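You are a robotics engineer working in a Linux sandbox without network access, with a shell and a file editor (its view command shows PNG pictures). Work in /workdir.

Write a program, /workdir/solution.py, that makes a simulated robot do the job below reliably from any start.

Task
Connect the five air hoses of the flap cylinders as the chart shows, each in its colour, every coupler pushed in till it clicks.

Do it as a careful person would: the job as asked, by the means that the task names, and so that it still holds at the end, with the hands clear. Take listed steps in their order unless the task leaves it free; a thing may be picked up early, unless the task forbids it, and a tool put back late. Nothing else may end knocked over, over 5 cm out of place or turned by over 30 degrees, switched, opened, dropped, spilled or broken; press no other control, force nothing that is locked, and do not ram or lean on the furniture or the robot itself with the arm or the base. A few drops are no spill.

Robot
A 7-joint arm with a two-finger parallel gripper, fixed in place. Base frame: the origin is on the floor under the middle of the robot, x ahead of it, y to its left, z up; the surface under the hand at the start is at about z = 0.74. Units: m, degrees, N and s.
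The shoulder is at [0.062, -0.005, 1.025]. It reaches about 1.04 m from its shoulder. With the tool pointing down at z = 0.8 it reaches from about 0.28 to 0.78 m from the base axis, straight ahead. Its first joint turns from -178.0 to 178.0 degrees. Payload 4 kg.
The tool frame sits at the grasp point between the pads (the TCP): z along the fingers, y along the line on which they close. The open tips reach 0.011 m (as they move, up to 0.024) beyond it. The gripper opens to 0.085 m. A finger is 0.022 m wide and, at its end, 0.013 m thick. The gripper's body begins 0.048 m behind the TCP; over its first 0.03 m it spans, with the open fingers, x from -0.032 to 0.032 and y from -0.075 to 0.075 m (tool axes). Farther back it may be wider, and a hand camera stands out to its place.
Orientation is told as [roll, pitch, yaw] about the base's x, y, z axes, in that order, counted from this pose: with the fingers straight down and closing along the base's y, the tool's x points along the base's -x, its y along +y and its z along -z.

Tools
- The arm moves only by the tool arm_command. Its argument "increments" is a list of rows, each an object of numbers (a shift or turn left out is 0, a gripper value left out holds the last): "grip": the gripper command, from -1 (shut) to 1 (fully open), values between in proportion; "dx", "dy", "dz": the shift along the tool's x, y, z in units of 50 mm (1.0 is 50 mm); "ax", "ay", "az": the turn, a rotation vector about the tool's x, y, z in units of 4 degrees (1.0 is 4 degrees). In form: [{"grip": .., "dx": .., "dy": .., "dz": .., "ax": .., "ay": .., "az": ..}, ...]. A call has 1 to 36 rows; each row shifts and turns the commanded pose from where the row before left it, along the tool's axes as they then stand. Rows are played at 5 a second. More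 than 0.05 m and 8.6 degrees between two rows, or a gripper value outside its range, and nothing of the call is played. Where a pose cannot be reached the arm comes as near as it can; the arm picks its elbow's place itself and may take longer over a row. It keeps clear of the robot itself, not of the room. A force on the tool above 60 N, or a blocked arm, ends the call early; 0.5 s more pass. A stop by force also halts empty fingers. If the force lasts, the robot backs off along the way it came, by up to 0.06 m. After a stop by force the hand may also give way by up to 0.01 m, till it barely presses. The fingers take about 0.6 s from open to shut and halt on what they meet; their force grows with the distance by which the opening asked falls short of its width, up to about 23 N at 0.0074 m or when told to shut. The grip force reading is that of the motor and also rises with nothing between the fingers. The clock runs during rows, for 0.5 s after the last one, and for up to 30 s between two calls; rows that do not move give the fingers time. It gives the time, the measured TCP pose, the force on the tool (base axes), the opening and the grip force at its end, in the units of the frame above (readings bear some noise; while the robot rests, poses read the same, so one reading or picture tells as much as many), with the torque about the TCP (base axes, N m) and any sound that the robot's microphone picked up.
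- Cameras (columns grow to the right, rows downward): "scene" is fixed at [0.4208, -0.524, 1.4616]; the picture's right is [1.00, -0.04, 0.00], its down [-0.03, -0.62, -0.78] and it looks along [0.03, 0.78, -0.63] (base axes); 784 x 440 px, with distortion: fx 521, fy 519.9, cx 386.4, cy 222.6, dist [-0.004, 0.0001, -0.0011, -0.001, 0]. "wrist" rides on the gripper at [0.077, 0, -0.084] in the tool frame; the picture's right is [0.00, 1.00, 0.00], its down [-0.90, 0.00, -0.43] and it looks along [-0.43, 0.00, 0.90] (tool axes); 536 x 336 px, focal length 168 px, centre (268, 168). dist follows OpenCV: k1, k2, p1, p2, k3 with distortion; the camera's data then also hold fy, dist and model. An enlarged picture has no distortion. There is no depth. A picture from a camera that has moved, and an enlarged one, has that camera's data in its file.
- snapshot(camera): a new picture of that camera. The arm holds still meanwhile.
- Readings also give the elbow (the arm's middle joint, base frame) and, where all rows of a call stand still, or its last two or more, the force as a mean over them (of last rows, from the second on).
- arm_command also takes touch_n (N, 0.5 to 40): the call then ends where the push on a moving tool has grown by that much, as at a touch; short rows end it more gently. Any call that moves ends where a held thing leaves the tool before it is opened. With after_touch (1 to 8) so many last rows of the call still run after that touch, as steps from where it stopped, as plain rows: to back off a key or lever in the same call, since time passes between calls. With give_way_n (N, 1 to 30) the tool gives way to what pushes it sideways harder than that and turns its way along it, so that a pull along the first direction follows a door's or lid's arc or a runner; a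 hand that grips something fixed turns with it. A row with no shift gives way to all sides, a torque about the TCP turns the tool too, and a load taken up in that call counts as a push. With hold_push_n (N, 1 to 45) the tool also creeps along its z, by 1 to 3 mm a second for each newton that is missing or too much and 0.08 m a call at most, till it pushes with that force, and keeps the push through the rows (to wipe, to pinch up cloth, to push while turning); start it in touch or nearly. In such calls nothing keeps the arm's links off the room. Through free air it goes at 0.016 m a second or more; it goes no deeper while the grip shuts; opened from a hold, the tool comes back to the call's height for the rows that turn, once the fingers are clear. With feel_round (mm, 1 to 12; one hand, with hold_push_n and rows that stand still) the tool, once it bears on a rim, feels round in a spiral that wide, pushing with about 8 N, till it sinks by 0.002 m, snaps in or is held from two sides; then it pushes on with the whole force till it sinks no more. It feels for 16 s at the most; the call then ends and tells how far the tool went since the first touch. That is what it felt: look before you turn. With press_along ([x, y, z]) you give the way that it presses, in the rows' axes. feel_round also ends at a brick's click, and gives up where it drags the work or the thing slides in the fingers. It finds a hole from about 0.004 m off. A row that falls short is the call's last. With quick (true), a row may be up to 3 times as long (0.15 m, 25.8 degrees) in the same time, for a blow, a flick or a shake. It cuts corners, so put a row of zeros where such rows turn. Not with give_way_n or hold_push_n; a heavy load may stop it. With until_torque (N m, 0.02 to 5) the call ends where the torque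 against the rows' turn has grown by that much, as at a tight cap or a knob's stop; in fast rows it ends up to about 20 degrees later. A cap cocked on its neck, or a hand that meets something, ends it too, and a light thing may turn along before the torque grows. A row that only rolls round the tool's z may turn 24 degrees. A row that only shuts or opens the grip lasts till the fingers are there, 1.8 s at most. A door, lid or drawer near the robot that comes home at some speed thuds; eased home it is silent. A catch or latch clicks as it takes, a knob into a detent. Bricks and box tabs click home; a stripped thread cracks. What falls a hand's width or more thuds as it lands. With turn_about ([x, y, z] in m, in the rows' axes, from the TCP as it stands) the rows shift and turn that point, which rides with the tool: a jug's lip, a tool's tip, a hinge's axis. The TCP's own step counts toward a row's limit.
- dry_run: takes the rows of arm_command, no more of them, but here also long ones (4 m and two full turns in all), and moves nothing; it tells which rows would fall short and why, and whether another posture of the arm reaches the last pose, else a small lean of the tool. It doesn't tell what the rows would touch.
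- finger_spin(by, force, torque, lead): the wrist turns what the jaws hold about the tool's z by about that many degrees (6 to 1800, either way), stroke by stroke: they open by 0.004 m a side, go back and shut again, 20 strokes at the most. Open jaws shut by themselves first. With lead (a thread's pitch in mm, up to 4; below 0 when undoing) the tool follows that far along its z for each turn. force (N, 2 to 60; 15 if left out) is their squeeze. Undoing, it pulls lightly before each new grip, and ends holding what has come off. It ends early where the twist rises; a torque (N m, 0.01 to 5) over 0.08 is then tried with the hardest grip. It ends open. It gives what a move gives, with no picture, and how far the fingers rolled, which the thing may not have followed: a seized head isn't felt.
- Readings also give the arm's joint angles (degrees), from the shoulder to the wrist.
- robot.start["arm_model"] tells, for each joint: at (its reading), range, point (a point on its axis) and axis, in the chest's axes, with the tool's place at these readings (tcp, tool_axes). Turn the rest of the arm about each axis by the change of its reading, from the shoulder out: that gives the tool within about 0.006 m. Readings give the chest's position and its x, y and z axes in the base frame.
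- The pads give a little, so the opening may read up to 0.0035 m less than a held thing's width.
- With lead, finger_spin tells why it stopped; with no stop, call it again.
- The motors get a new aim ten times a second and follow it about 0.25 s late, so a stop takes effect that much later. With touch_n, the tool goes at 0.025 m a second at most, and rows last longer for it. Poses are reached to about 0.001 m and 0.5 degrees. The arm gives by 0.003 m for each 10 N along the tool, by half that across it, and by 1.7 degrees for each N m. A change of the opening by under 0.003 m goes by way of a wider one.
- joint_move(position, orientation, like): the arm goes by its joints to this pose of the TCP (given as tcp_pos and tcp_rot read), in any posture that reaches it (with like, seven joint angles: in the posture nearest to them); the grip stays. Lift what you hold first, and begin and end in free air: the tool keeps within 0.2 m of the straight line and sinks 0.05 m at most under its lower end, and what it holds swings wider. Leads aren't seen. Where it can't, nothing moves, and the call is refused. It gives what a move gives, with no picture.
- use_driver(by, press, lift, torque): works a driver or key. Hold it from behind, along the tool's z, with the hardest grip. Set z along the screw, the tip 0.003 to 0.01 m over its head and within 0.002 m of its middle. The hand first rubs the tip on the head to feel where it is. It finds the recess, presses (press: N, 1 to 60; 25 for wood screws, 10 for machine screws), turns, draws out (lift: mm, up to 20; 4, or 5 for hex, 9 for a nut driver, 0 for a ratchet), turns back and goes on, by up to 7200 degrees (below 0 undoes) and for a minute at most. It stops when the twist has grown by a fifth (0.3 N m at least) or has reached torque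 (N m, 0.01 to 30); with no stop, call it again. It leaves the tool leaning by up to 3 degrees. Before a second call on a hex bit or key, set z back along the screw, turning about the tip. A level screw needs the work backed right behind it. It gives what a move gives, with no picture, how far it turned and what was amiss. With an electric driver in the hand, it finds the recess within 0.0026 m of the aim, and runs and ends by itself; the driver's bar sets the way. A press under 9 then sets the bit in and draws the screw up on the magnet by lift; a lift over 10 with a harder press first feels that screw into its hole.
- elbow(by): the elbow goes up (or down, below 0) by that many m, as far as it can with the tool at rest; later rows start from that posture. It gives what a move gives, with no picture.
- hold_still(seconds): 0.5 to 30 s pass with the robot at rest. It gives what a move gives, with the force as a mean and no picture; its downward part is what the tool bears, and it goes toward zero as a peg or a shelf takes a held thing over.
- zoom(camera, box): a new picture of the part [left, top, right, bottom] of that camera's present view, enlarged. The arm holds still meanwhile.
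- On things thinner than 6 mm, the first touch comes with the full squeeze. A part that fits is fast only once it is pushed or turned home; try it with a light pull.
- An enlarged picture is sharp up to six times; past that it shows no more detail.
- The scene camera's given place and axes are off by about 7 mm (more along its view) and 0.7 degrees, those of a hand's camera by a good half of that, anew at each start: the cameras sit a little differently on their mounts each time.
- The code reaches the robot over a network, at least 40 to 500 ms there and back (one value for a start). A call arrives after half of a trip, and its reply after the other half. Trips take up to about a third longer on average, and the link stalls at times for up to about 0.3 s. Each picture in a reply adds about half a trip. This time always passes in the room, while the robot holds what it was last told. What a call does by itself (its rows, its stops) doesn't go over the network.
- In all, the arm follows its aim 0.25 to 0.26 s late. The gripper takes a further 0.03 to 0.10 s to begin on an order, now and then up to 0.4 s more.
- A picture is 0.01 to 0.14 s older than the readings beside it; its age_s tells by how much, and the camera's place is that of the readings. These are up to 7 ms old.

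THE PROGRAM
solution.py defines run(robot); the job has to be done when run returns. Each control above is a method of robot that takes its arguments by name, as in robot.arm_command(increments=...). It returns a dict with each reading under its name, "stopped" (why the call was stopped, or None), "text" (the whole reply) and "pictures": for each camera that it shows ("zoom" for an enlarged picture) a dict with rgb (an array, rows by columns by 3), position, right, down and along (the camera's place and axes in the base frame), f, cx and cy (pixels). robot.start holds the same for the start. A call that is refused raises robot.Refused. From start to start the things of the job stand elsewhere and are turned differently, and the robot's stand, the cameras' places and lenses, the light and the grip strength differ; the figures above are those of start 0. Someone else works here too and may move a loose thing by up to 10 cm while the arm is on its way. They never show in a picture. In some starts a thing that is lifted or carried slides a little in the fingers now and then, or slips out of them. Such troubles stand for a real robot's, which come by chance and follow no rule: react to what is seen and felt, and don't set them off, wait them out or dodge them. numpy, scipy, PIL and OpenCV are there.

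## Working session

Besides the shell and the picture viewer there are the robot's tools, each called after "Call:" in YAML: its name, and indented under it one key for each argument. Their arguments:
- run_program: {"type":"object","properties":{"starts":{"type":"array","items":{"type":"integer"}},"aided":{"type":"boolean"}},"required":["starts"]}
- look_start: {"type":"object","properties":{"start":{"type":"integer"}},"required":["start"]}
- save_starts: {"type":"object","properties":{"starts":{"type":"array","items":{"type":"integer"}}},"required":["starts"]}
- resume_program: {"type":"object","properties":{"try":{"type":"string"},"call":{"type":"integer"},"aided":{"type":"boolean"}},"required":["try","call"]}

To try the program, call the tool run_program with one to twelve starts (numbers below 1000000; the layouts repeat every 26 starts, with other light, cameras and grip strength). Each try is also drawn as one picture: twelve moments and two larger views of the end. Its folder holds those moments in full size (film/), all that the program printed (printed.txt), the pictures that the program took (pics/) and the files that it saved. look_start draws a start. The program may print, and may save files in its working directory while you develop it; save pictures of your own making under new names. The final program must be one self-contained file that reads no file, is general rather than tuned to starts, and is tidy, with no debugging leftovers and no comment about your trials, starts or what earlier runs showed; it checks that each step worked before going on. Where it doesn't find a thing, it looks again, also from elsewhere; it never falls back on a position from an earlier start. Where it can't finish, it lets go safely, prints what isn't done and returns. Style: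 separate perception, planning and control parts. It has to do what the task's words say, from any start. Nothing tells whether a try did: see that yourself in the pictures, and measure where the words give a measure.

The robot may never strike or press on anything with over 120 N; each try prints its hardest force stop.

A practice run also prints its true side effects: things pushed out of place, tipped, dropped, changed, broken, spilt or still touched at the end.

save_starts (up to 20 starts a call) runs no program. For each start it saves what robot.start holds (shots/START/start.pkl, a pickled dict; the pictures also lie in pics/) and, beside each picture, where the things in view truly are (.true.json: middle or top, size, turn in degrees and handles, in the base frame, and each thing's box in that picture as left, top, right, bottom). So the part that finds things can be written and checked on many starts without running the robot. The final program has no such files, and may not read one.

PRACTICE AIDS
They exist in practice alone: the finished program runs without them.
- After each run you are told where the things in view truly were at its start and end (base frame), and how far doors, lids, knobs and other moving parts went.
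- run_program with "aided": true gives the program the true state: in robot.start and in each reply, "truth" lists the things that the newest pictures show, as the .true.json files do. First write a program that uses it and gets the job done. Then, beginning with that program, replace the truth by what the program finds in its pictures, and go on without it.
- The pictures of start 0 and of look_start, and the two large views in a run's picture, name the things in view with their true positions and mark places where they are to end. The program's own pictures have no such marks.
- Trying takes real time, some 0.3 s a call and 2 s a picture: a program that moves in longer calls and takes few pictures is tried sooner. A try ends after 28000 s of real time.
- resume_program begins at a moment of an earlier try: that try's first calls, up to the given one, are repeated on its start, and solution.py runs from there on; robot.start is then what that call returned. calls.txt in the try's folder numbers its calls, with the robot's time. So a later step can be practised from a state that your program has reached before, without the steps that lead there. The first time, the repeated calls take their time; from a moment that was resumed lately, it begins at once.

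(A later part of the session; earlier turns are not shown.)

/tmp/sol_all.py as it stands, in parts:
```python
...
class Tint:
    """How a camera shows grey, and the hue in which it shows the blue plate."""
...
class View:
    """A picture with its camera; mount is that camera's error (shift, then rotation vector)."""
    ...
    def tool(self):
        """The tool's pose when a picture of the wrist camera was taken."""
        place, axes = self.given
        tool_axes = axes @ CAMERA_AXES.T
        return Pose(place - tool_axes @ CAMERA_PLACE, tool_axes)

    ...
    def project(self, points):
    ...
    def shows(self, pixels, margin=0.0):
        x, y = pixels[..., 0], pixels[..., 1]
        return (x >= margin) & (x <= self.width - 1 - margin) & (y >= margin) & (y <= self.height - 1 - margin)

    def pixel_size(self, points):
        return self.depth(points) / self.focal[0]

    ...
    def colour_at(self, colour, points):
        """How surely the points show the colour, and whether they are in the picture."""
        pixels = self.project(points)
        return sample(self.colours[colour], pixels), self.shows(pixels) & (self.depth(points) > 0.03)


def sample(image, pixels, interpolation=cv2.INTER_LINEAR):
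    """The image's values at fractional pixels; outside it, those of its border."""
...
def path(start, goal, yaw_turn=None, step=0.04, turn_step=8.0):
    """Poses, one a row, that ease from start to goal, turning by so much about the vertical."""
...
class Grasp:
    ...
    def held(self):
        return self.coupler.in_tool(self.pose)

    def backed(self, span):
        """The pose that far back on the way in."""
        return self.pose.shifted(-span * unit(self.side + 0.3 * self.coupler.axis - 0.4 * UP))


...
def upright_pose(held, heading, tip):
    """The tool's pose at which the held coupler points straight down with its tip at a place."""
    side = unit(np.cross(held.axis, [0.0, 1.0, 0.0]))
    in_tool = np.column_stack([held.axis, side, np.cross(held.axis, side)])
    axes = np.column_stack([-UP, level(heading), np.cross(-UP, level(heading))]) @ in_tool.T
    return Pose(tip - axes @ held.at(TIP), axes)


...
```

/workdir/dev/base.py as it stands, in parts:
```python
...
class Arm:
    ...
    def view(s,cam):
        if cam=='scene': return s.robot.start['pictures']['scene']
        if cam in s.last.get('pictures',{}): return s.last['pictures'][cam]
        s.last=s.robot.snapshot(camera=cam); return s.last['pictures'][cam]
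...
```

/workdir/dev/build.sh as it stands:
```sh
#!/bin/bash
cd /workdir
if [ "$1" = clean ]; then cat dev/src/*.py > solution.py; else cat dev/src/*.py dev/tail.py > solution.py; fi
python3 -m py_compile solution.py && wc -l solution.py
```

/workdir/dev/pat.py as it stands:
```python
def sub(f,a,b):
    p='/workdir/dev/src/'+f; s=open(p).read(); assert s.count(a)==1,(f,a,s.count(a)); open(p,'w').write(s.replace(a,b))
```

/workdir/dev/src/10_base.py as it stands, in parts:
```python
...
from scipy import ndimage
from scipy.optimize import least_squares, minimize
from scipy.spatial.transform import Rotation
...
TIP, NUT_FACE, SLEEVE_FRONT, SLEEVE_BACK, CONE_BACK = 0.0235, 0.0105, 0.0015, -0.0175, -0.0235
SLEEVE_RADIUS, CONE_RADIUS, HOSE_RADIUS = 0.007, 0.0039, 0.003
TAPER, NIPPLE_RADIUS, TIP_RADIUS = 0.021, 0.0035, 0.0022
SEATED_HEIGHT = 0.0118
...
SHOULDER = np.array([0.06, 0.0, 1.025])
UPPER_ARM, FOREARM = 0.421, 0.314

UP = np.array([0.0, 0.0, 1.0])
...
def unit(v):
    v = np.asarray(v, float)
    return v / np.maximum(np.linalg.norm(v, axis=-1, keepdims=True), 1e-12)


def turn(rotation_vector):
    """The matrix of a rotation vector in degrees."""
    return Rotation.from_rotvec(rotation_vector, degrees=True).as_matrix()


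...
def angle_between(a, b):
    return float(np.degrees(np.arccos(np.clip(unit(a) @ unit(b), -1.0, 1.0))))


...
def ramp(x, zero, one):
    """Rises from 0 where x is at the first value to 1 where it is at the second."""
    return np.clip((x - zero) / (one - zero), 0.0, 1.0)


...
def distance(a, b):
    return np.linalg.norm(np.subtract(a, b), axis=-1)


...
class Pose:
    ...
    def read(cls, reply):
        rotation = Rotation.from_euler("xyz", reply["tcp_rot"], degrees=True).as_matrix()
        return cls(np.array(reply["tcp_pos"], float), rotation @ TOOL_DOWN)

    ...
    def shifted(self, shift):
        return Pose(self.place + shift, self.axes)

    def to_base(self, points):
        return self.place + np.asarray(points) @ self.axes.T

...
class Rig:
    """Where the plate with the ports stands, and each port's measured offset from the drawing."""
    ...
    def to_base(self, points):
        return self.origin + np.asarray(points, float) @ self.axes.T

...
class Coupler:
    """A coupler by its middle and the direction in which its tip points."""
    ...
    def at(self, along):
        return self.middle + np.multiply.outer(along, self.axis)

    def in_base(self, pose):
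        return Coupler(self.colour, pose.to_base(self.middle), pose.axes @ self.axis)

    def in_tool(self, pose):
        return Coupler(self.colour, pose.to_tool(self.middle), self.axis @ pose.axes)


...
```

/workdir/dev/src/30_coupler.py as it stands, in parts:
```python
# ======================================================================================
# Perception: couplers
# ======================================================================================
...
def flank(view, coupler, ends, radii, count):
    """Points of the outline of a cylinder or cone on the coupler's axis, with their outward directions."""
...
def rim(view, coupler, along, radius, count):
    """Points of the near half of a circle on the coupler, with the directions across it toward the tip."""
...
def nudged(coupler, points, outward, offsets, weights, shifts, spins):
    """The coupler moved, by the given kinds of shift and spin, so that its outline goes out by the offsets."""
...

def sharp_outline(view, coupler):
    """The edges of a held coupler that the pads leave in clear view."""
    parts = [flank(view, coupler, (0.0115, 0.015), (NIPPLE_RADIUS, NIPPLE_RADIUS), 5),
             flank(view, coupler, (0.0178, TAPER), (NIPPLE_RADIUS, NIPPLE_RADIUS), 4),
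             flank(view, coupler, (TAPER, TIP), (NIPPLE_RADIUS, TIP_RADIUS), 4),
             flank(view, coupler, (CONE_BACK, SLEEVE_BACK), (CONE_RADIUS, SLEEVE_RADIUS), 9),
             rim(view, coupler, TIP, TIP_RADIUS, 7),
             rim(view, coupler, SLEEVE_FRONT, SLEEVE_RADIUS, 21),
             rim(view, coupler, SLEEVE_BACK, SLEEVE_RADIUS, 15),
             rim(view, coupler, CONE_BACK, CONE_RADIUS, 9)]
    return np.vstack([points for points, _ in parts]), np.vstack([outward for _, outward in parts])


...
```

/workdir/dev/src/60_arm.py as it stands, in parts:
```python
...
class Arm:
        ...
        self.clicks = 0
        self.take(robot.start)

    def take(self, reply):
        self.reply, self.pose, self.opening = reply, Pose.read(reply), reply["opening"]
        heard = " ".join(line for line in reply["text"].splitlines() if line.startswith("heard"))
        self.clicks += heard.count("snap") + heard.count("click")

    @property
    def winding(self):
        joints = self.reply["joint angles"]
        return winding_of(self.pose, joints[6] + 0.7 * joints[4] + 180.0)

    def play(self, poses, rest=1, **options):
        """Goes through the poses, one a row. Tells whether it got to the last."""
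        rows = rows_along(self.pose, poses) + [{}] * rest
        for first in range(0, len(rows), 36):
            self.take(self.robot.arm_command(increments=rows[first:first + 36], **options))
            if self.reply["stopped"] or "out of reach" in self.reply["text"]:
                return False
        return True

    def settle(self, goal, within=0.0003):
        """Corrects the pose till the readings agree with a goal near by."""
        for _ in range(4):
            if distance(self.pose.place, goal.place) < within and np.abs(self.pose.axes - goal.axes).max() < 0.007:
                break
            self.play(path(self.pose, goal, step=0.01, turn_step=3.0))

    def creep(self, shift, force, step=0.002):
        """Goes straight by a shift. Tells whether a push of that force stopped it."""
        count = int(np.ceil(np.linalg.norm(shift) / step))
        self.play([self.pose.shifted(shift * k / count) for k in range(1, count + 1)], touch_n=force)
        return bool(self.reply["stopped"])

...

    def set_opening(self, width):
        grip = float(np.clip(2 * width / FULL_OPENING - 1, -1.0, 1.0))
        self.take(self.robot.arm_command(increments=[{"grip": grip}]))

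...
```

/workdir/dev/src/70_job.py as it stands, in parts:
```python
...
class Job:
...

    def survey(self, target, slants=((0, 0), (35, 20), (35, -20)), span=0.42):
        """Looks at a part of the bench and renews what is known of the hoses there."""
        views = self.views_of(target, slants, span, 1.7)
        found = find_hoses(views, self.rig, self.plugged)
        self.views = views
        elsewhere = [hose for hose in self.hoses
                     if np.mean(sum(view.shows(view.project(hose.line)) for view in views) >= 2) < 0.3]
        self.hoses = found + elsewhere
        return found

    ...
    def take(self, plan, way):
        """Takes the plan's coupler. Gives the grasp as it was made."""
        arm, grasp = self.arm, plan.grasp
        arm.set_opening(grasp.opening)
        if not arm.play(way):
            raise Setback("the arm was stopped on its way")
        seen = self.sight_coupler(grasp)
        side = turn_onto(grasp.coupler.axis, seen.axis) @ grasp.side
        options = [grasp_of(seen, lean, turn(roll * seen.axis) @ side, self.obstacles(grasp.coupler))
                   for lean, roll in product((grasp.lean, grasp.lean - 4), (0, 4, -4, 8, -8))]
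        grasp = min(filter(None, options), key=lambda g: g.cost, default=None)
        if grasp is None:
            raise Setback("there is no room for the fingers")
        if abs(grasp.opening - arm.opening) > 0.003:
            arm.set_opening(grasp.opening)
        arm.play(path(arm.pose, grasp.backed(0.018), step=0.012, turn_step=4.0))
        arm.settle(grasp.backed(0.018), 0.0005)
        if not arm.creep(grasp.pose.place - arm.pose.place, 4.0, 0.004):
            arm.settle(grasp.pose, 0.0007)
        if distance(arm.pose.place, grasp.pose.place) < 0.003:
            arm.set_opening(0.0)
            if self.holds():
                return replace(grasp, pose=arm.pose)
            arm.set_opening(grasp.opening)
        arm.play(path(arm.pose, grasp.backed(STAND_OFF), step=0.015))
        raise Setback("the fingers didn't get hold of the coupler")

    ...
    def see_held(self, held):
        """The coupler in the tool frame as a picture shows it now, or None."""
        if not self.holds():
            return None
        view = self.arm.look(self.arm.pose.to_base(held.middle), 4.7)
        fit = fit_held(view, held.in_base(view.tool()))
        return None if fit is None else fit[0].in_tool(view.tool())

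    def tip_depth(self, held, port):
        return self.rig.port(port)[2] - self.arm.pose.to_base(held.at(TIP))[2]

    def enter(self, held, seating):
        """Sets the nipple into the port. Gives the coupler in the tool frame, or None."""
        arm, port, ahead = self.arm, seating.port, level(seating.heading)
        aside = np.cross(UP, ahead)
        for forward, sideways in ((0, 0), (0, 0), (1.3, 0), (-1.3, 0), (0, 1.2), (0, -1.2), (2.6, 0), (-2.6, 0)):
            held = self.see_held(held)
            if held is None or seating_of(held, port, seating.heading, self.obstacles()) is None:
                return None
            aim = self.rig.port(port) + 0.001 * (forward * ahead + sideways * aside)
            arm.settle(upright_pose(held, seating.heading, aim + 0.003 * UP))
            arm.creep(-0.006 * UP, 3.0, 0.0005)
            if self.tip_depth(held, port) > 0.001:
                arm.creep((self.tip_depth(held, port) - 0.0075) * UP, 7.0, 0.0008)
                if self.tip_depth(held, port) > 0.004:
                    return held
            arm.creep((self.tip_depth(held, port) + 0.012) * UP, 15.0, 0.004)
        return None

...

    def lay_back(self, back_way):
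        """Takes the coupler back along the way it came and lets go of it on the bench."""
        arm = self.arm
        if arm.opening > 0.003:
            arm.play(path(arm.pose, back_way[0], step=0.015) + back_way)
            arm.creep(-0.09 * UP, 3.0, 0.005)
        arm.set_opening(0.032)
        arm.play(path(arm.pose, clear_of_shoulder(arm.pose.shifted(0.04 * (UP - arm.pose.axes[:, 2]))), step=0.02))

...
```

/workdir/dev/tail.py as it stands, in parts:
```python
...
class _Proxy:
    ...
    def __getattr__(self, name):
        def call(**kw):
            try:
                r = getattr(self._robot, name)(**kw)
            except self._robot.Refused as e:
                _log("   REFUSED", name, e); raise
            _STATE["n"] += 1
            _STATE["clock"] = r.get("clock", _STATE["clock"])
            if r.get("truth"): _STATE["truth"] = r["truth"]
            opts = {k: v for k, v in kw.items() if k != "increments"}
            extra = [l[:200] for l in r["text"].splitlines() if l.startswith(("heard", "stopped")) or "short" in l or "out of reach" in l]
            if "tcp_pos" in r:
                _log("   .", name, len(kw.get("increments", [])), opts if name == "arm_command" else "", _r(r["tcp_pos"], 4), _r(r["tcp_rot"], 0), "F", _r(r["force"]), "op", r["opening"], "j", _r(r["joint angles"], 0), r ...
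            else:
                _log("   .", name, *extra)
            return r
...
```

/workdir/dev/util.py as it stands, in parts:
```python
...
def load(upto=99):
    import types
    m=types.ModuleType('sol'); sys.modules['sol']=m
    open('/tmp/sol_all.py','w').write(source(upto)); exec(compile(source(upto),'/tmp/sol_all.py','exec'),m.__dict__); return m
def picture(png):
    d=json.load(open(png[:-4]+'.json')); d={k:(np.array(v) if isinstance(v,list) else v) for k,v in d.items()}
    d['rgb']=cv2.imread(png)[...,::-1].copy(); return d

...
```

```bash
cd /workdir; sed -n '1,34p' runs/011_start0/log.txt | cut -c1-200 | sed 's/arm_command//'; sed -n '113,122p' runs/011_start0/log.txt | cut -c1-200; python3 - <<'E'
import pickle
for s in (0,1,4):
    d=pickle.load(open(f'/workdir/shots/{s}/start.pkl','rb')); print(d['text'][:600]); print([k for k in d])
d=pickle.load(open('/workdir/shots/0/start.pkl','rb')); print(d['arm_model'])
E
```

```text
[1 0s]    . dry_run
[2 4s]    .  8 {} [0.398, 0.5016, 0.9685] [9.0, -21.0, 31.0] F [0.2, 0.5, 0.0] op 0.0854 j [44.0, 31.0, -20.0, 86.0, 17.0, 43.0, 144.0] 
[3 4s]    . zoom
[4 4s]    . dry_run
[5 8s]    .  13 {} [0.4714, 0.5168, 0.9686] [-0.0, 13.0, -45.0] F [-0.8, -0.1, 0.1] op 0.0854 j [43.0, 55.0, -9.0, 35.0, -6.0, 90.0, 88.0] 
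[6 8s]    . zoom
[7 8s]    . dry_run
[8 11s]    .  14 {} [0.5056, 0.361, 0.9716] [0.0, 13.0, -135.0] F [-1.5, 0.2, 0.6] op 0.0854 j [48.0, 30.0, 17.0, 82.0, -13.0, 56.0, 17.0] 
[9 11s]    . zoom
[10 11s]    . dry_run
[11 15s]    .  14 {} [0.6497, 0.2977, 0.9679] [-0.0, 14.0, 135.0] F [-0.8, -0.9, 0.0] op 0.0854 j [46.0, 54.0, 40.0, 44.0, -19.0, 84.0, -64.0] 
[12 15s]    . zoom
[13 15s]    . dry_run
[14 19s]    .  13 {} [0.6404, 0.2246, 0.9703] [-5.0, -21.0, 55.0] F [-0.3, -0.2, 0.5] op 0.0854 j [45.0, 39.0, 50.0, 82.0, -49.0, 60.0, -111.0] 
[15 19s]    . zoom
[16 19s]    . dry_run
[17 21s]    .  8 {} [0.4788, 0.374, 0.9642] [-19.0, -16.0, 79.0] F [-0.1, 0.3, -0.2] op 0.0854 j [82.0, 31.0, 55.0, 99.0, -34.0, 40.0, -119.0] 
[18 21s]    . zoom
[18 21s] find_rig cpu 8.0 [0.5343, 0.3917, 0.7897] -45.04 mount [0.79, 0.85, -6.25] [0.24, 0.21, -0.31] Tint(white=array([145.5, 150. , 152.5], dtype=float32), plate_hue=0.14742662012577057)
[19 21s]    . dry_run
[20 29s]    .  9 {} [0.5289, 0.3152, 1.195] [-25.0, -34.0, 80.0] F [-1.0, -0.5, -0.6] op 0.0854 j [84.0, 10.0, 65.0, 88.0, -26.0, 50.0, -121.0] 
[21 29s]    . zoom
[22 29s]    . dry_run
[23 34s]    .  19 {} [0.251, 0.4409, 1.0974] [0.0, 8.0, -165.0] F [0.2, 1.1, -0.5] op 0.0854 j [94.0, 22.0, 37.0, 74.0, -8.0, 83.0, -44.0] 
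[24 34s]    . zoom
[25 34s]    . dry_run would fall short: row 10, 11 (row 10: the arm would meet the robot's body; short by 0.01 m and 4.0 degrees; another posture of the arm reaches the last pose)
[26 35s]    .  2 {} [0.2509, 0.44, 1.12] [0.0, 8.0, -165.0] F [0.8, -0.5, -0.7] op 0.0854 j [94.0, 21.0, 37.0, 70.0, -7.0, 87.0, -44.0] 
[27 38s]    . joint_move 0  [0.1863, 0.3581, 1.1254] [0.0, 0.0, -151.0] F [0.9, -0.4, 0.8] op 0.0854 j [70.0, 9.0, -0.0, 82.0, 0.0, 89.0, -42.0] 
[28 38s]    . dry_run would fall short: row 9, 10 (row 9: the arm would meet the robot's body; short by 0.017 m and 8.0 degrees; another posture of the arm reaches the last pose)
[29 39s]    .  2 {} [0.1863, 0.3584, 1.135] [0.0, 0.0, -151.0] F [1.5, 0.1, 0.0] op 0.0854 j [70.0, 9.0, -0.0, 80.0, 0.0, 91.0, -42.0] 
[30 40s]    . joint_move 0  [0.1854, 0.3586, 1.1246] [0.0, -0.0, -151.0] F [0.4, -0.5, -0.7] op 0.0854 j [70.0, 9.0, -0.0, 82.0, 0.0, 89.0, -42.0] 
[31 40s]    . dry_run
[32 42s]    .  9 {} [0.2213, 0.2679, 1.1025] [-39.0, 24.0, -179.0] F [0.1, 0.1, 0.1] op 0.0854 j [64.0, -30.0, 8.0, 132.0, -4.0, 34.0, -44.0] 
[33 42s]    . zoom
[95 141s]    . dry_run
[96 144s]    . arm_command 11 {} [0.2525, 0.4393, 1.0969] [0.0, 8.0, -165.0] F [0.5, -0.7, -0.4] op 0.0321 j [42.0, 26.0, -48.0, 73.0, 26.0, 87.0, -72.0] 
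[97 144s]    . zoom
[98 144s]    . dry_run would fall short: row 10 (row 10: the arm would meet the robot's body; short by 0.02 m and 7.0 degrees; another posture of the arm reaches the last pose)
[99 145s]    . arm_command 2 {} [0.252, 0.4395, 1.1193] [0.0, 8.0, -165.0] F [-0.3, -0.2, -0.5] op 0.0321 j [43.0, 26.0, -48.0, 69.0, 26.0, 91.0, -71.0] 
[100 148s]    . joint_move 0  [0.1862, 0.3585, 1.1256] [0.0, 0.0, -151.0] F [0.9, 0.9, -0.2] op 0.0321 j [68.0, 9.0, -3.0, 82.0, 0.0, 89.0, -42.0] 
[101 148s]    . dry_run would fall short: row 9, 10 (row 9: the arm would meet the robot's body; short by 0.017 m and 7.0 degrees; another posture of the arm reaches the last pose)
[102 149s]    . arm_command 2 {} [0.1864, 0.359, 1.1351] [0.0, -0.0, -151.0] F [0.4, -0.4, -0.4] op 0.0321 j [68.0, 9.0, -3.0, 80.0, 0.0, 91.0, -42.0] 
[103 150s]    . joint_move 0  [0.1862, 0.3587, 1.1247] [0.0, -0.0, -151.0] F [-0.2, -0.1, -0.3] op 0.0321 j [68.0, 9.0, -3.0, 82.0, 0.0, 89.0, -42.0] 
[104 150s]    . dry_run
clock: 0.0
tcp_pos: [0.4643, 0.2827, 1.0278]
tcp_rot: [0.0, 0.0, 0.0]
force: [0.5, 0.1, 0.6]
ft_torque: [-0.02, -0.03, 0.0]
opening: 0.0854
grasp_force: 0.1
joint angles: [27.1, 26.9, -12.6, 75.5, 5.8, 78.2, 140.5]
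elbow: [0.2322, 0.0788, 1.4001]
chest position: [0.0, -0.0001, 1.0248]
chest axes: [[1.0, 0.0, 0.0], [0.0, 1.0, 0.0], [0.0, 0.0, 1.0]]
['stopped', 'text', 'clock', 'tcp_pos', 'tcp_rot', 'force', 'ft_torque', 'opening', 'grasp_force', 'joint angles', 'elbow', 'chest position', 'chest axes', 'pictures', 'arm_model']
clock: 0.0
tcp_pos: [0.4599, -0.0021, 1.0786]
tcp_rot: [0.0, 0.0, 0.0]
force: [0.3, 0.5, -0.6]
ft_torque: [-0.02, 0.01, 0.02]
opening: 0.0853
grasp_force: 0.0
joint angles: [127.6, -44.8, 77.3, 88.1, 44.4, 100.2, 134.6]
elbow: [0.2487, -0.2277, 1.3287]
chest position: [-0.0001, -0.0001, 1.0247]
chest axes: [[1.0, 0.0, 0.0], [0.0, 1.0, 0.0], [0.0, 0.0, 1.0]]
['stopped', 'text', 'clock', 'tcp_pos', 'tcp_rot', 'force', 'ft_torque', 'opening', 'grasp_force', 'joint angles', 'elbow', 'chest position', 'chest axes', 'pictures', 'arm_model']
clock: 0.0
tcp_pos: [0.1674, 0.4204, 0.9988]
tcp_rot: [0.0, 0.0, 0.0]
force: [0.5, -0.5, 0.9]
ft_torque: [0.04, -0.02, 0.0]
opening: 0.0851
grasp_force: 0.1
joint angles: [74.7, 19.5, -1.1, 91.5, 0.4, 68.9, 104.2]
elbow: [0.1025, 0.1343, 1.4238]
chest position: [0.0, 0.0, 1.0248]
chest axes: [[1.0, 0.0, 0.0], [0.0, 1.0, 0.0], [0.0, 0.0, 1.0]]
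['stopped', 'text', 'clock', 'tcp_pos', 'tcp_rot', 'force', 'ft_torque', 'opening', 'grasp_force', 'joint angles', 'elbow', 'chest position', 'chest axes', 'pictures', 'arm_model']
{'at': [27.1, 26.9, -12.57, 75.48, 5.77, 78.18, 140.45], 'range': [[-175.0, 175.0], [-126.0, 126.0], [-175.0, 175.0], [2.0, 145.0], [-175.0, 175.0], [-117.0, 117.0], [-175.0, 175.0]], 'point': [[0.06, 0.0, -0.1284], [0.0624, -0.0048, 0.0], [0.1501, 0.0329, 0.1876], [0.2309, 0.0812, 0.3759], [0.3843, 0.2161, 0.334], [0.4642, 0.2822, 0.3124], [0.4642, 0.2825, 0.145]], 'axis': [[0.0, 0.0, 1.0], [-0.4556, 0.8902, 0.0], [-0.4028, -0.2061, -0.8918], [-0.6175, 0.7804, 0.0985], [-0.7551, -0.6231, 0.2038], [-0.6365, 0.7713, 0.0001], [-0.0007, -0.0007, 1.0]], 'slides': [False, False, False, False, False, False, False], 'tcp': [0.4643, 0.2826, 0.0029], 'tool_axes': [[-1.0, 0.0003, -0.0007], [0.0003, 1.0, 0.0007], [0.0007, 0.0007, -1.0]]}
```

```bash
cd /workdir/dev; python3 - <<'E'
from pat import sub
s=open('src/30_coupler.py').read()
a=s.index('def sharp_outline'); b=s.index('# ======================================================================================\n# Perception: hoses')
s=s[:a]+'''def sharp_edges(view, coupler):
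    """The edges of a held coupler that the pads leave in clear view, in short pieces; the sleeve's front first."""
    parts = [rim(view, coupler, SLEEVE_FRONT, SLEEVE_RADIUS, 45),
             rim(view, coupler, SLEEVE_BACK, SLEEVE_RADIUS, 27),
             rim(view, coupler, CONE_BACK, CONE_RADIUS, 9),
             rim(view, coupler, TIP, TIP_RADIUS, 9),
             flank(view, coupler, (0.012, 0.015), (NIPPLE_RADIUS, NIPPLE_RADIUS), 9),
             flank(view, coupler, (0.0178, TAPER), (NIPPLE_RADIUS, NIPPLE_RADIUS), 9),
             flank(view, coupler, (TAPER, TIP), (NIPPLE_RADIUS, TIP_RADIUS), 9),
             flank(view, coupler, (CONE_BACK, SLEEVE_BACK), (CONE_RADIUS, SLEEVE_RADIUS), 9)]
    return [np.vstack(column).reshape(-1, 9, 3) for column in zip(*parts)]


def edge_offsets(view, coupler, reach):
    """For each piece of edge: its middle, its outward direction, how far out the picture has it and how clearly."""
    points, outward = sharp_edges(view, coupler)
    steps = np.arange(-reach, reach + 0.01, 0.25)
    size = view.pixel_size(coupler.middle)
    values = sample(view.smooth, view.project(points[:, :, None] + size * steps[:, None] * outward[:, :, None]),
                    cv2.INTER_CUBIC)
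    values[:5] -= values[:5].mean(axis=-1, keepdims=True)
    contrast, steps = np.sqrt(distance(values[:, :, 4:], values[:, :, :-4])).mean(axis=1), steps[2:-2]
    best = (contrast * np.exp(-0.5 * (steps / reach) ** 2)).argmax(axis=1)
    peaks = contrast[np.arange(len(best)), best]
    weights = (contrast - 0.7 * peaks[:, None]).clip(1e-9) * (np.abs(steps - steps[best, None]) < 1.6)
    clear = ramp(peaks ** 2, 1.5, 10.0) * view.shows(view.project(points), 2).all(axis=1)
    return points.mean(axis=1), unit(outward.mean(axis=1)), size * (weights @ steps) / weights.sum(axis=1), clear


def fit_held(view, guess):
    """The coupler between the pads, fitted to one close picture; None where it doesn't fit."""
    along = np.arange(-0.02, 0.02, 0.0003)
    bulge = SLEEVE_RADIUS * unit(view.place - guess.middle)
    coloured = view.colour_at(guess.colour, guess.at(along) + bulge)[0] - 0.5
    middle = guess.at(along[np.cumsum(coloured).argmax()] - SLEEVE_FRONT)
    closing, size, fits = view.tool().axes[:, 1], view.pixel_size(middle), []
    for deeper, pivot in product((0.0, -0.004, 0.004), (0, -8, 8, -18, 18, -30, 30)):
        axis = unit(guess.axis - (guess.axis @ closing) * closing)
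        coupler = Coupler(guess.colour, middle - deeper * unit(bulge), turn(pivot * closing) @ axis)
        spins = np.array([closing, 0.1 * unit(bulge)])
        for reach in (12, 8, 5, 4, 4):
            points, outward, offsets, clear = edge_offsets(view, coupler, reach)
            coupler = nudged(coupler, points, outward, offsets, clear / (0.3 * size), np.eye(3), spins)
        *_, offsets, clear = edge_offsets(view, coupler, 4)
        fits.append((np.mean(ramp(clear, 0.0, 0.4) * ramp(np.abs(offsets) / size, 1.6, 0.6)), coupler))
        if fits[-1][0] > 0.9:
            break
    support, coupler = max(fits, key=lambda fit: fit[0])
    return coupler if support > 0.65 else None


'''+s[b:]
open('src/30_coupler.py','w').write(s)
sub('10_base.py','import least_squares, minimize','import least_squares')
sub('10_base.py','UPPER_ARM, FOREARM = 0.421, 0.314','UPPER_ARM, FOREARM = 0.421, 0.314\nARM_STIFFNESS = 1400.0')
s=open('src/60_arm.py').read()
a=s.index('    def settle'); b=s.index('    def creep')
s=s[:a]+'''    def align(self, point, goal, within):
        """Shifts the hand till the readings put a point of the tool frame at a goal near by."""
        for _ in range(3):
            lacking = goal - self.pose.to_base(point)
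            if np.linalg.norm(lacking * [1, 1, 0.4]) > within:
                self.play([self.pose.shifted(lacking)], rest=0)

'''+s[b:]
s=s.replace('''    def set_opening''','''    @property
    def lift(self):
        """The upward force on the tool."""
        return self.reply["force"][2]

    def set_opening''')
open('src/60_arm.py','w').write(s)
s=open('src/70_job.py').read()
s=s.replace('''        arm.settle(grasp.backed(0.018), 0.0005)
        if not arm.creep(grasp.pose.place - arm.pose.place, 4.0, 0.004):
            arm.settle(grasp.pose, 0.0007)
''','''        if not arm.creep(grasp.pose.place - arm.pose.place, 4.0, 0.004):
            arm.align(np.zeros(3), grasp.pose.place, 0.0008)
''')
s=s.replace("return None if fit is None else fit[0].in_tool(view.tool())","return fit and fit.in_tool(view.tool())")
a=s.index('            arm.settle(upright_pose'); b=s.index('    def lay_back')
s=s[:a]+'''            arm.play(path(arm.pose, upright_pose(held, seating.heading, aim + 0.004 * UP), step=0.006, turn_step=3.0))
            arm.align(held.at(TIP), aim + 0.0025 * UP, 0.0004)
            arm.creep((self.tip_depth(held, port) - 0.0065) * UP, 6.0, 0.0012)
            if self.tip_depth(held, port) > 0.0018:
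                return held
            arm.play(path(arm.pose, arm.pose.shifted(0.016 * UP), step=0.006))
        return None

    def push_home(self, held, port):
        """Pushes till the coupler clicks, and tries it with a light pull."""
        arm, clicks = self.arm, self.arm.clicks
        for force in (16.0, 20.0, 24.0):
            lacking = max(TIP - SEATED_HEIGHT - self.tip_depth(held, port), 0.0)
            arm.creep(-(lacking + max(force - arm.lift, 2.0) / ARM_STIFFNESS) * UP, 30.0, 0.002)
            if arm.clicks > clicks:
                break
        height = arm.pose.place[2]
        arm.creep((arm.lift + 6.0) / ARM_STIFFNESS * UP, 30.0, 0.003)
        return arm.clicks > clicks and arm.pose.place[2] < height + 0.003

'''+s[b:]
s=s.replace("slants=((0, 0), (35, 20), (35, -20)), span=0.42","slants=((22, 20), (22, -20), (-8, 0)), span=0.42").replace("        self.views = views\n","")
open('src/70_job.py','w').write(s)
E
cat > t13.py <<'E'
from util import *
import time,re
S=load(); from sol import *
rig,m,tint=runcal(S,'011_start0')
for k in (59,62,70,96,144,147,154,219,222,229):
    v=View(picture('/workdir/runs/011_start0/pics/%03d_zoom.png'%k),m,tint); T=v.tool()
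    for g in (Coupler('red',np.array([-0.0003,-0.0003,0.025]),unit([1,0,1])),Coupler('red',np.array([0.006,0.0008,0.026]),unit([1,0.02,1.9]))):
        t0=time.time(); c=fit_held(v,g.in_base(T)); h=c.in_tool(T)
        print(k,(h.middle*1000).round(2),np.degrees(np.arcsin(h.axis[1:])).round(2),round(angle_between(c.axis,-UP),1),round(time.time()-t0,2),end='   ')
    print()
E
cat >> util.py <<'E'
def runcal(S,run):
    c=pickle.load(open(f'/workdir/runs/{run}/cal.pkl','rb')); return S.Rig(*c['rig']),c['mount'],S.Tint(*c['tint'])
E
python3 t13.py
```

```text
59 [-0.41  0.11 25.54] [ 0.33 42.44] 89.8 0.08   59 [-0.41  0.11 25.54] [ 0.34 42.43] 89.8 0.15   
62 [-0.61  0.07 25.85] [ 0.1  40.71] 4.4 0.07   62 [-0.62  0.07 25.86] [ 0.1  40.69] 4.4 0.14   
70 [-0.6   0.09 25.82] [ 0.05 40.7 ] 4.4 0.07   70 [-0.6   0.09 25.82] [ 0.05 40.7 ] 4.4 0.05   
96 [-0.91  0.06 26.1 ] [-0.21 43.18] 3.4 0.08   96 [-0.91  0.06 26.11] [-0.21 43.18] 3.4 0.14   
144 [-0.64  0.08 25.58] [ 0.48 42.89] 89.7 0.07   144 [-0.64  0.08 25.58] [ 0.48 42.89] 89.7 0.15   
147 [-0.77  0.04 25.77] [ 0.19 41.58] 4.4 0.07   147 [-0.77  0.04 25.78] [ 0.19 41.57] 4.4 0.15   
154 [-0.79  0.04 25.82] [ 0.11 41.47] 3.9 0.08   154 [-0.8   0.04 25.83] [ 0.11 41.46] 3.9 0.15   
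219 [-0.07  0.07 24.77] [ 0.49 41.01] 87.6 0.08   219 [-0.07  0.07 24.77] [ 0.49 41.01] 87.6 0.15   
222 [-0.24  0.05 25.01] [ 0.26 39.42] 6.3 0.07   222 [-0.24  0.05 25.02] [ 0.26 39.41] 6.3 0.05   
229 [-0.2   0.06 24.97] [ 0.24 39.22] 6.3 0.08   229 [-0.2   0.06 24.97] [ 0.24 39.22] 6.3 0.05   
```

```bash
cd /workdir/dev; ./build.sh; (for i in $(seq 1 12); do sleep 30; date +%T; ps -eo pcpu,rss,cmd --sort=-pcpu | head -4 | cut -c1-120; ls -d /workdir/runs/01[2-9]*; done > /tmp/mon.txt 2>&1 &)
```

```text
1640 solution.py
```

Call:
run_program:
  starts: [0,4]
  aided: true

```text
start 0: the program ran to its end; ended at 398 s after 251 calls; force stops 0; side effects: none; picture: runs/012_start0/film.png
truly, at the start (base frame, m): air hose middle [0.185, 0.451, 0.744]; hose coupler middle [0.052, 0.586, 0.747], turned 49.0 degrees; hose coupler middle [0.311, 0.309, 0.747], turned -139.0 degrees; air hose middle [0.245, 0.457, 0.744]; hose coupler middle [0.106, 0.586, 0.747], turned 54.0 degrees; hose coupler middle [0.379, 0.322, 0.747], turned -138.0 degrees; air hose middle [0.386, 0.419, 0.744]; hose coupler middle [0.24, 0.54, 0.747], turned 53.0 degrees; hose coupler middle [0.529, 0.294, 0.747], turned -134.0 degrees; air hose middle [0.542, 0.119, 0.745]; hose coupler middle [0.452, 0.286, 0.747], turned 29.0 degrees; hose coupler middle [0.616, -0.055, 0.747], turned -158.0 degrees; air hose middle [0.616, 0.084, 0.744]; hose coupler middle [0.474, 0.209, 0.747], turned 53.0 degrees; hose coupler middle [0.747, -0.054, 0.747], turned -143.0 degrees; hose chart middle [0.811, 0.477, 0.873], turned -44.0 degrees
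truly, at the end (base frame, m): air hose middle [0.51, 0.488, 0.893]; hose coupler middle [0.485, 0.577, 0.801], turned 80.0 degrees; hose coupler middle [0.534, 0.392, 0.801], turned -86.0 degrees; air hose middle [0.403, 0.475, 0.855]; hose coupler middle [0.274, 0.534, 0.757], turned 66.0 degrees; hose coupler middle [0.503, 0.423, 0.801], turned -123.0 degrees; air hose middle [0.4, 0.535, 0.889]; hose coupler middle [0.318, 0.608, 0.801], turned 3.0 degrees; hose coupler middle [0.472, 0.454, 0.801], turned -124.0 degrees; air hose middle [0.542, 0.119, 0.745]; hose coupler middle [0.452, 0.286, 0.747], turned 29.0 degrees; hose coupler middle [0.616, -0.055, 0.747], turned -158.0 degrees; air hose middle [0.616, 0.084, 0.744]; hose coupler middle [0.474, 0.209, 0.747], turned 53.0 degrees; hose coupler middle [0.747, -0.054, 0.747], turned -143.0 degrees
found the rig from 31 sightings of its ports
the chart shows: yellow hose from left ROD to A; blue hose from left REAR to B; red hose from IN to AIR; yellow hose from C to right ROD; blue hose from D to right REAR
red coupler clicked into IN
red coupler clicked into AIR
yellow coupler clicked into left ROD
yellow coupler clicked into A
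blue coupler clicked into B
no way to take a coupler and bring it to its port
no way to take a coupler and bring it to its port
no way to take a coupler and bring it to its port

start 4: the program ran to its end; ended at 464 s after 248 calls; force stops 0; side effects: none; picture: runs/012_start4/film.png
truly, at the start (base frame, m): air hose middle [0.149, 0.39, 0.744]; hose coupler middle [0.016, 0.524, 0.747], turned 49.0 degrees; hose coupler middle [0.276, 0.248, 0.747], turned -139.0 degrees; air hose middle [0.16, 0.496, 0.744]; hose coupler middle [0.023, 0.627, 0.747], turned 51.0 degrees; hose coupler middle [0.29, 0.358, 0.747], turned -140.0 degrees; air hose middle [0.326, 0.401, 0.744]; hose coupler middle [0.181, 0.524, 0.747], turned 50.0 degrees; hose coupler middle [0.464, 0.272, 0.747], turned -133.0 degrees; air hose middle [0.571, 0.126, 0.749]; hose coupler middle [0.505, 0.298, 0.753], turned -163.0 degrees; hose coupler middle [0.691, -0.016, 0.747], turned 43.0 degrees; air hose middle [0.502, 0.179, 0.744]; hose coupler middle [0.354, 0.297, 0.747], turned 47.0 degrees; hose coupler middle [0.644, 0.054, 0.747], turned -131.0 degrees
truly, at the end (base frame, m): air hose middle [0.439, 0.488, 0.895]; hose coupler middle [0.414, 0.576, 0.801], turned 78.0 degrees; hose coupler middle [0.463, 0.392, 0.803], turned -77.0 degrees; air hose middle [0.343, 0.484, 0.862]; hose coupler middle [0.228, 0.543, 0.759], turned 55.0 degrees; hose coupler middle [0.432, 0.423, 0.801], turned -116.0 degrees; air hose middle [0.329, 0.535, 0.889]; hose coupler middle [0.248, 0.608, 0.801], turned 8.0 degrees; hose coupler middle [0.401, 0.455, 0.801], turned -131.0 degrees; air hose middle [0.571, 0.126, 0.749]; hose coupler middle [0.505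, 0.298, 0.753], turned -163.0 degrees; hose coupler middle [0.691, -0.016, 0.747], turned 43.0 degrees; air hose middle [0.502, 0.179, 0.744]; hose coupler middle [0.354, 0.297, 0.747], turned 47.0 degrees; hose coupler middle [0.644, 0.054, 0.747], turned -131.0 degrees
found the rig from 31 sightings of its ports
the chart shows: yellow hose from left ROD to A; blue hose from left REAR to B; red hose from IN to AIR; yellow hose from C to right ROD; blue hose from D to right REAR
the coupler didn't go into IN
red coupler clicked into IN
red coupler clicked into AIR
yellow coupler clicked into left ROD
yellow coupler clicked into A
blue coupler clicked into B
no way to take a coupler and bring it to its port
no way to take a coupler and bring it to its port
```

```bash
cd /workdir; tail -14 /tmp/mon.txt; ls -l --time-style=full-iso runs/012_start*/log.txt | cut -c30-; grep -v '   \. ' runs/012_start0/log.txt | grep -v '^      ' | cut -c1-200
```

```text
08:37:32
%CPU   RSS CMD
/workdir/runs/012_start0
/workdir/runs/012_start4
08:38:02
%CPU   RSS CMD
/workdir/runs/012_start0
/workdir/runs/012_start4
1 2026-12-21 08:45:47.150020748 +0000 runs/012_start0/log.txt
1 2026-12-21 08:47:18.858023908 +0000 runs/012_start4/log.txt
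[18 22s] find_rig cpu 8.9 [0.5341, 0.3916, 0.7898] -45.03 mount [0.95, 0.54, -6.59] [0.19, 0.19, -0.31] Tint(white=array([147. , 151.5, 154. ], dtype=float32), plate_hue=0.14733174443244934)
[30 46s] survey cpu 7.7 
[31 46s] choose cpu 0.2 91 plans: red->IN from [-0.099, -0.217, -0.043] lean 45.0 op 0.032 tilt 40 heading 50 wind 56->78 cost 1.81 (0.14, 0.44)
[36 63s] sight_coupler cpu 0.2 moved [0.2, 0.3, -0.1] 2.5 deg err_mm [0.3, -0.5, -0.7] tilt 90 mine 87.2
[42 70s] take cpu 0.4 [-0.17, -0.07, 27.76] yaw/pivot [-0.23, 45.06]
[44 72s] see_held cpu 0.1 [0.27, 0.2, 27.43] yaw/pivot [0.25, 42.55] err_mm [0.3, -0.2, -0.4] tilt 90 mine 89.7
[46 78s] see_held cpu 0.2 [0.16, 0.18, 27.66] yaw/pivot [0.03, 40.77] err_mm [0.3, 0.4, -0.4] tilt 1 mine 1.8
[51 84s] enter cpu 0.2 depth 0.0040
[53 89s] push_home cpu 0.0 True
[64 106s] survey cpu 6.3 
[65 106s] choose cpu 0.2 100 plans: red->AIR from [-0.182, -0.155, -0.031] lean 45.0 op 0.032 tilt 13 heading -10 wind 322->333 cost 1.68 (0.00, 0.60)
[70 122s] sight_coupler cpu 0.3 moved [0.2, 0.1, 1.3] 5.0 deg err_mm [-0.6, -1.0, 0.7] tilt 39 mine 38.4
[73 126s] take cpu 0.4 [3.19, 0.03, 23.38] yaw/pivot [-0.15, 45.07]
[75 128s] see_held cpu 1.1 [2.95, 0.23, 24.69] yaw/pivot [1.3, 44.33] err_mm [-0.5, 0.2, -0.5] tilt 40 mine 39.6
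[77 133s] see_held cpu 0.2 [2.73, 0.26, 25.08] yaw/pivot [1.0, 43.77] err_mm [0.8, 0.4, -0.7] tilt 0 mine 0.6
[82 140s] enter cpu 0.2 depth 0.0033
[84 144s] push_home cpu 0.0 True
[95 158s] survey cpu 9.0 
[96 158s] choose cpu 0.2 372 plans: yellow->left ROD from [-0.312, -0.104, -0.043] lean 45.0 op 0.032 tilt 40 heading -40 wind 268->277 cost 1.37 (0.38, 0.28)
[101 180s] sight_coupler cpu 0.2 moved [0.6, 0.3, 1.4] 2.7 deg err_mm [0.2, -0.6, 1.3] tilt 90 mine 87.9
[104 184s] take cpu 0.4 [0.36, -0.29, 25.62] yaw/pivot [-0.0, 44.89]
[106 187s] see_held cpu 0.1 [0.04, 0.14, 27.79] yaw/pivot [0.31, 42.76] err_mm [-0.2, 0.7, 0.0] tilt 90 mine 90.2
[108 192s] see_held cpu 0.1 [0.27, 0.16, 27.48] yaw/pivot [0.52, 41.77] err_mm [0.1, 0.3, 0.1] tilt 0 mine 0.8
[111 197s] enter cpu 0.1 depth 0.0038
[113 202s] push_home cpu 0.0 True
[124 216s] survey cpu 7.8 
[125 216s] choose cpu 0.1 188 plans: yellow->A from [-0.059, -0.058, -0.031] lean 45.0 op 0.032 tilt 36 heading 10 wind 9->12 cost 0.18 (0.00, 0.02)
[130 233s] sight_coupler cpu 0.2 moved [-0.5, 2.2, -1.1] 9.5 deg err_mm [-0.0, -1.3, -0.2] tilt 43 mine 43.3
[133 237s] take cpu 0.3 [3.4, -0.1, 22.87] yaw/pivot [0.26, 45.2]
[135 239s] see_held cpu 0.7 [2.38, 0.06, 23.55] yaw/pivot [-0.93, 45.49] err_mm [-0.1, 0.6, 0.2] tilt 44 mine 43.9
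[137 244s] see_held cpu 0.1 [2.19, 0.1, 23.89] yaw/pivot [-0.98, 44.99] err_mm [-0.1, 0.5, -0.6] tilt 0 mine 0.6
[142 250s] enter cpu 0.2 depth 0.0042
[144 255s] push_home cpu 0.0 True
[155 274s] survey cpu 7.7 
[158 274s] choose cpu 0.7 116 plans: blue->B from [-0.059, -0.16, -0.042] lean 45.0 op 0.032 tilt 43 heading 10 wind 64->18 cost 2.67 (0.09, 0.08)
[163 293s] sight_coupler cpu 0.2 moved [0.1, 0.7, -1.0] 1.3 deg err_mm [0.5, -0.5, -0.6] tilt 90 mine 87.4
[166 298s] take cpu 0.4 [-0.59, 0.04, 25.72] yaw/pivot [-0.17, 45.24]
[168 300s] see_held cpu 0.1 [-0.32, 0.16, 25.24] yaw/pivot [0.34, 42.71] err_mm [0.6, -0.3, -0.5] tilt 90 mine 89.9
[170 306s] see_held cpu 0.1 [-0.43, 0.15, 25.44] yaw/pivot [-0.06, 41.48] err_mm [0.6, 1.1, -0.4] tilt 1 mine 1.4
[175 313s] enter cpu 0.2 depth 0.0042
[177 317s] push_home cpu 0.0 True
[188 335s] survey cpu 7.5 
[200 335s] choose SETBACK no way to take a coupler and bring it to its port
[209 355s] survey cpu 7.0 
[221 355s] choose SETBACK no way to take a coupler and bring it to its port
[230 375s] survey cpu 8.6 
[242 375s] choose SETBACK no way to take a coupler and bring it to its port
[251 398s] survey cpu 10.1 
```

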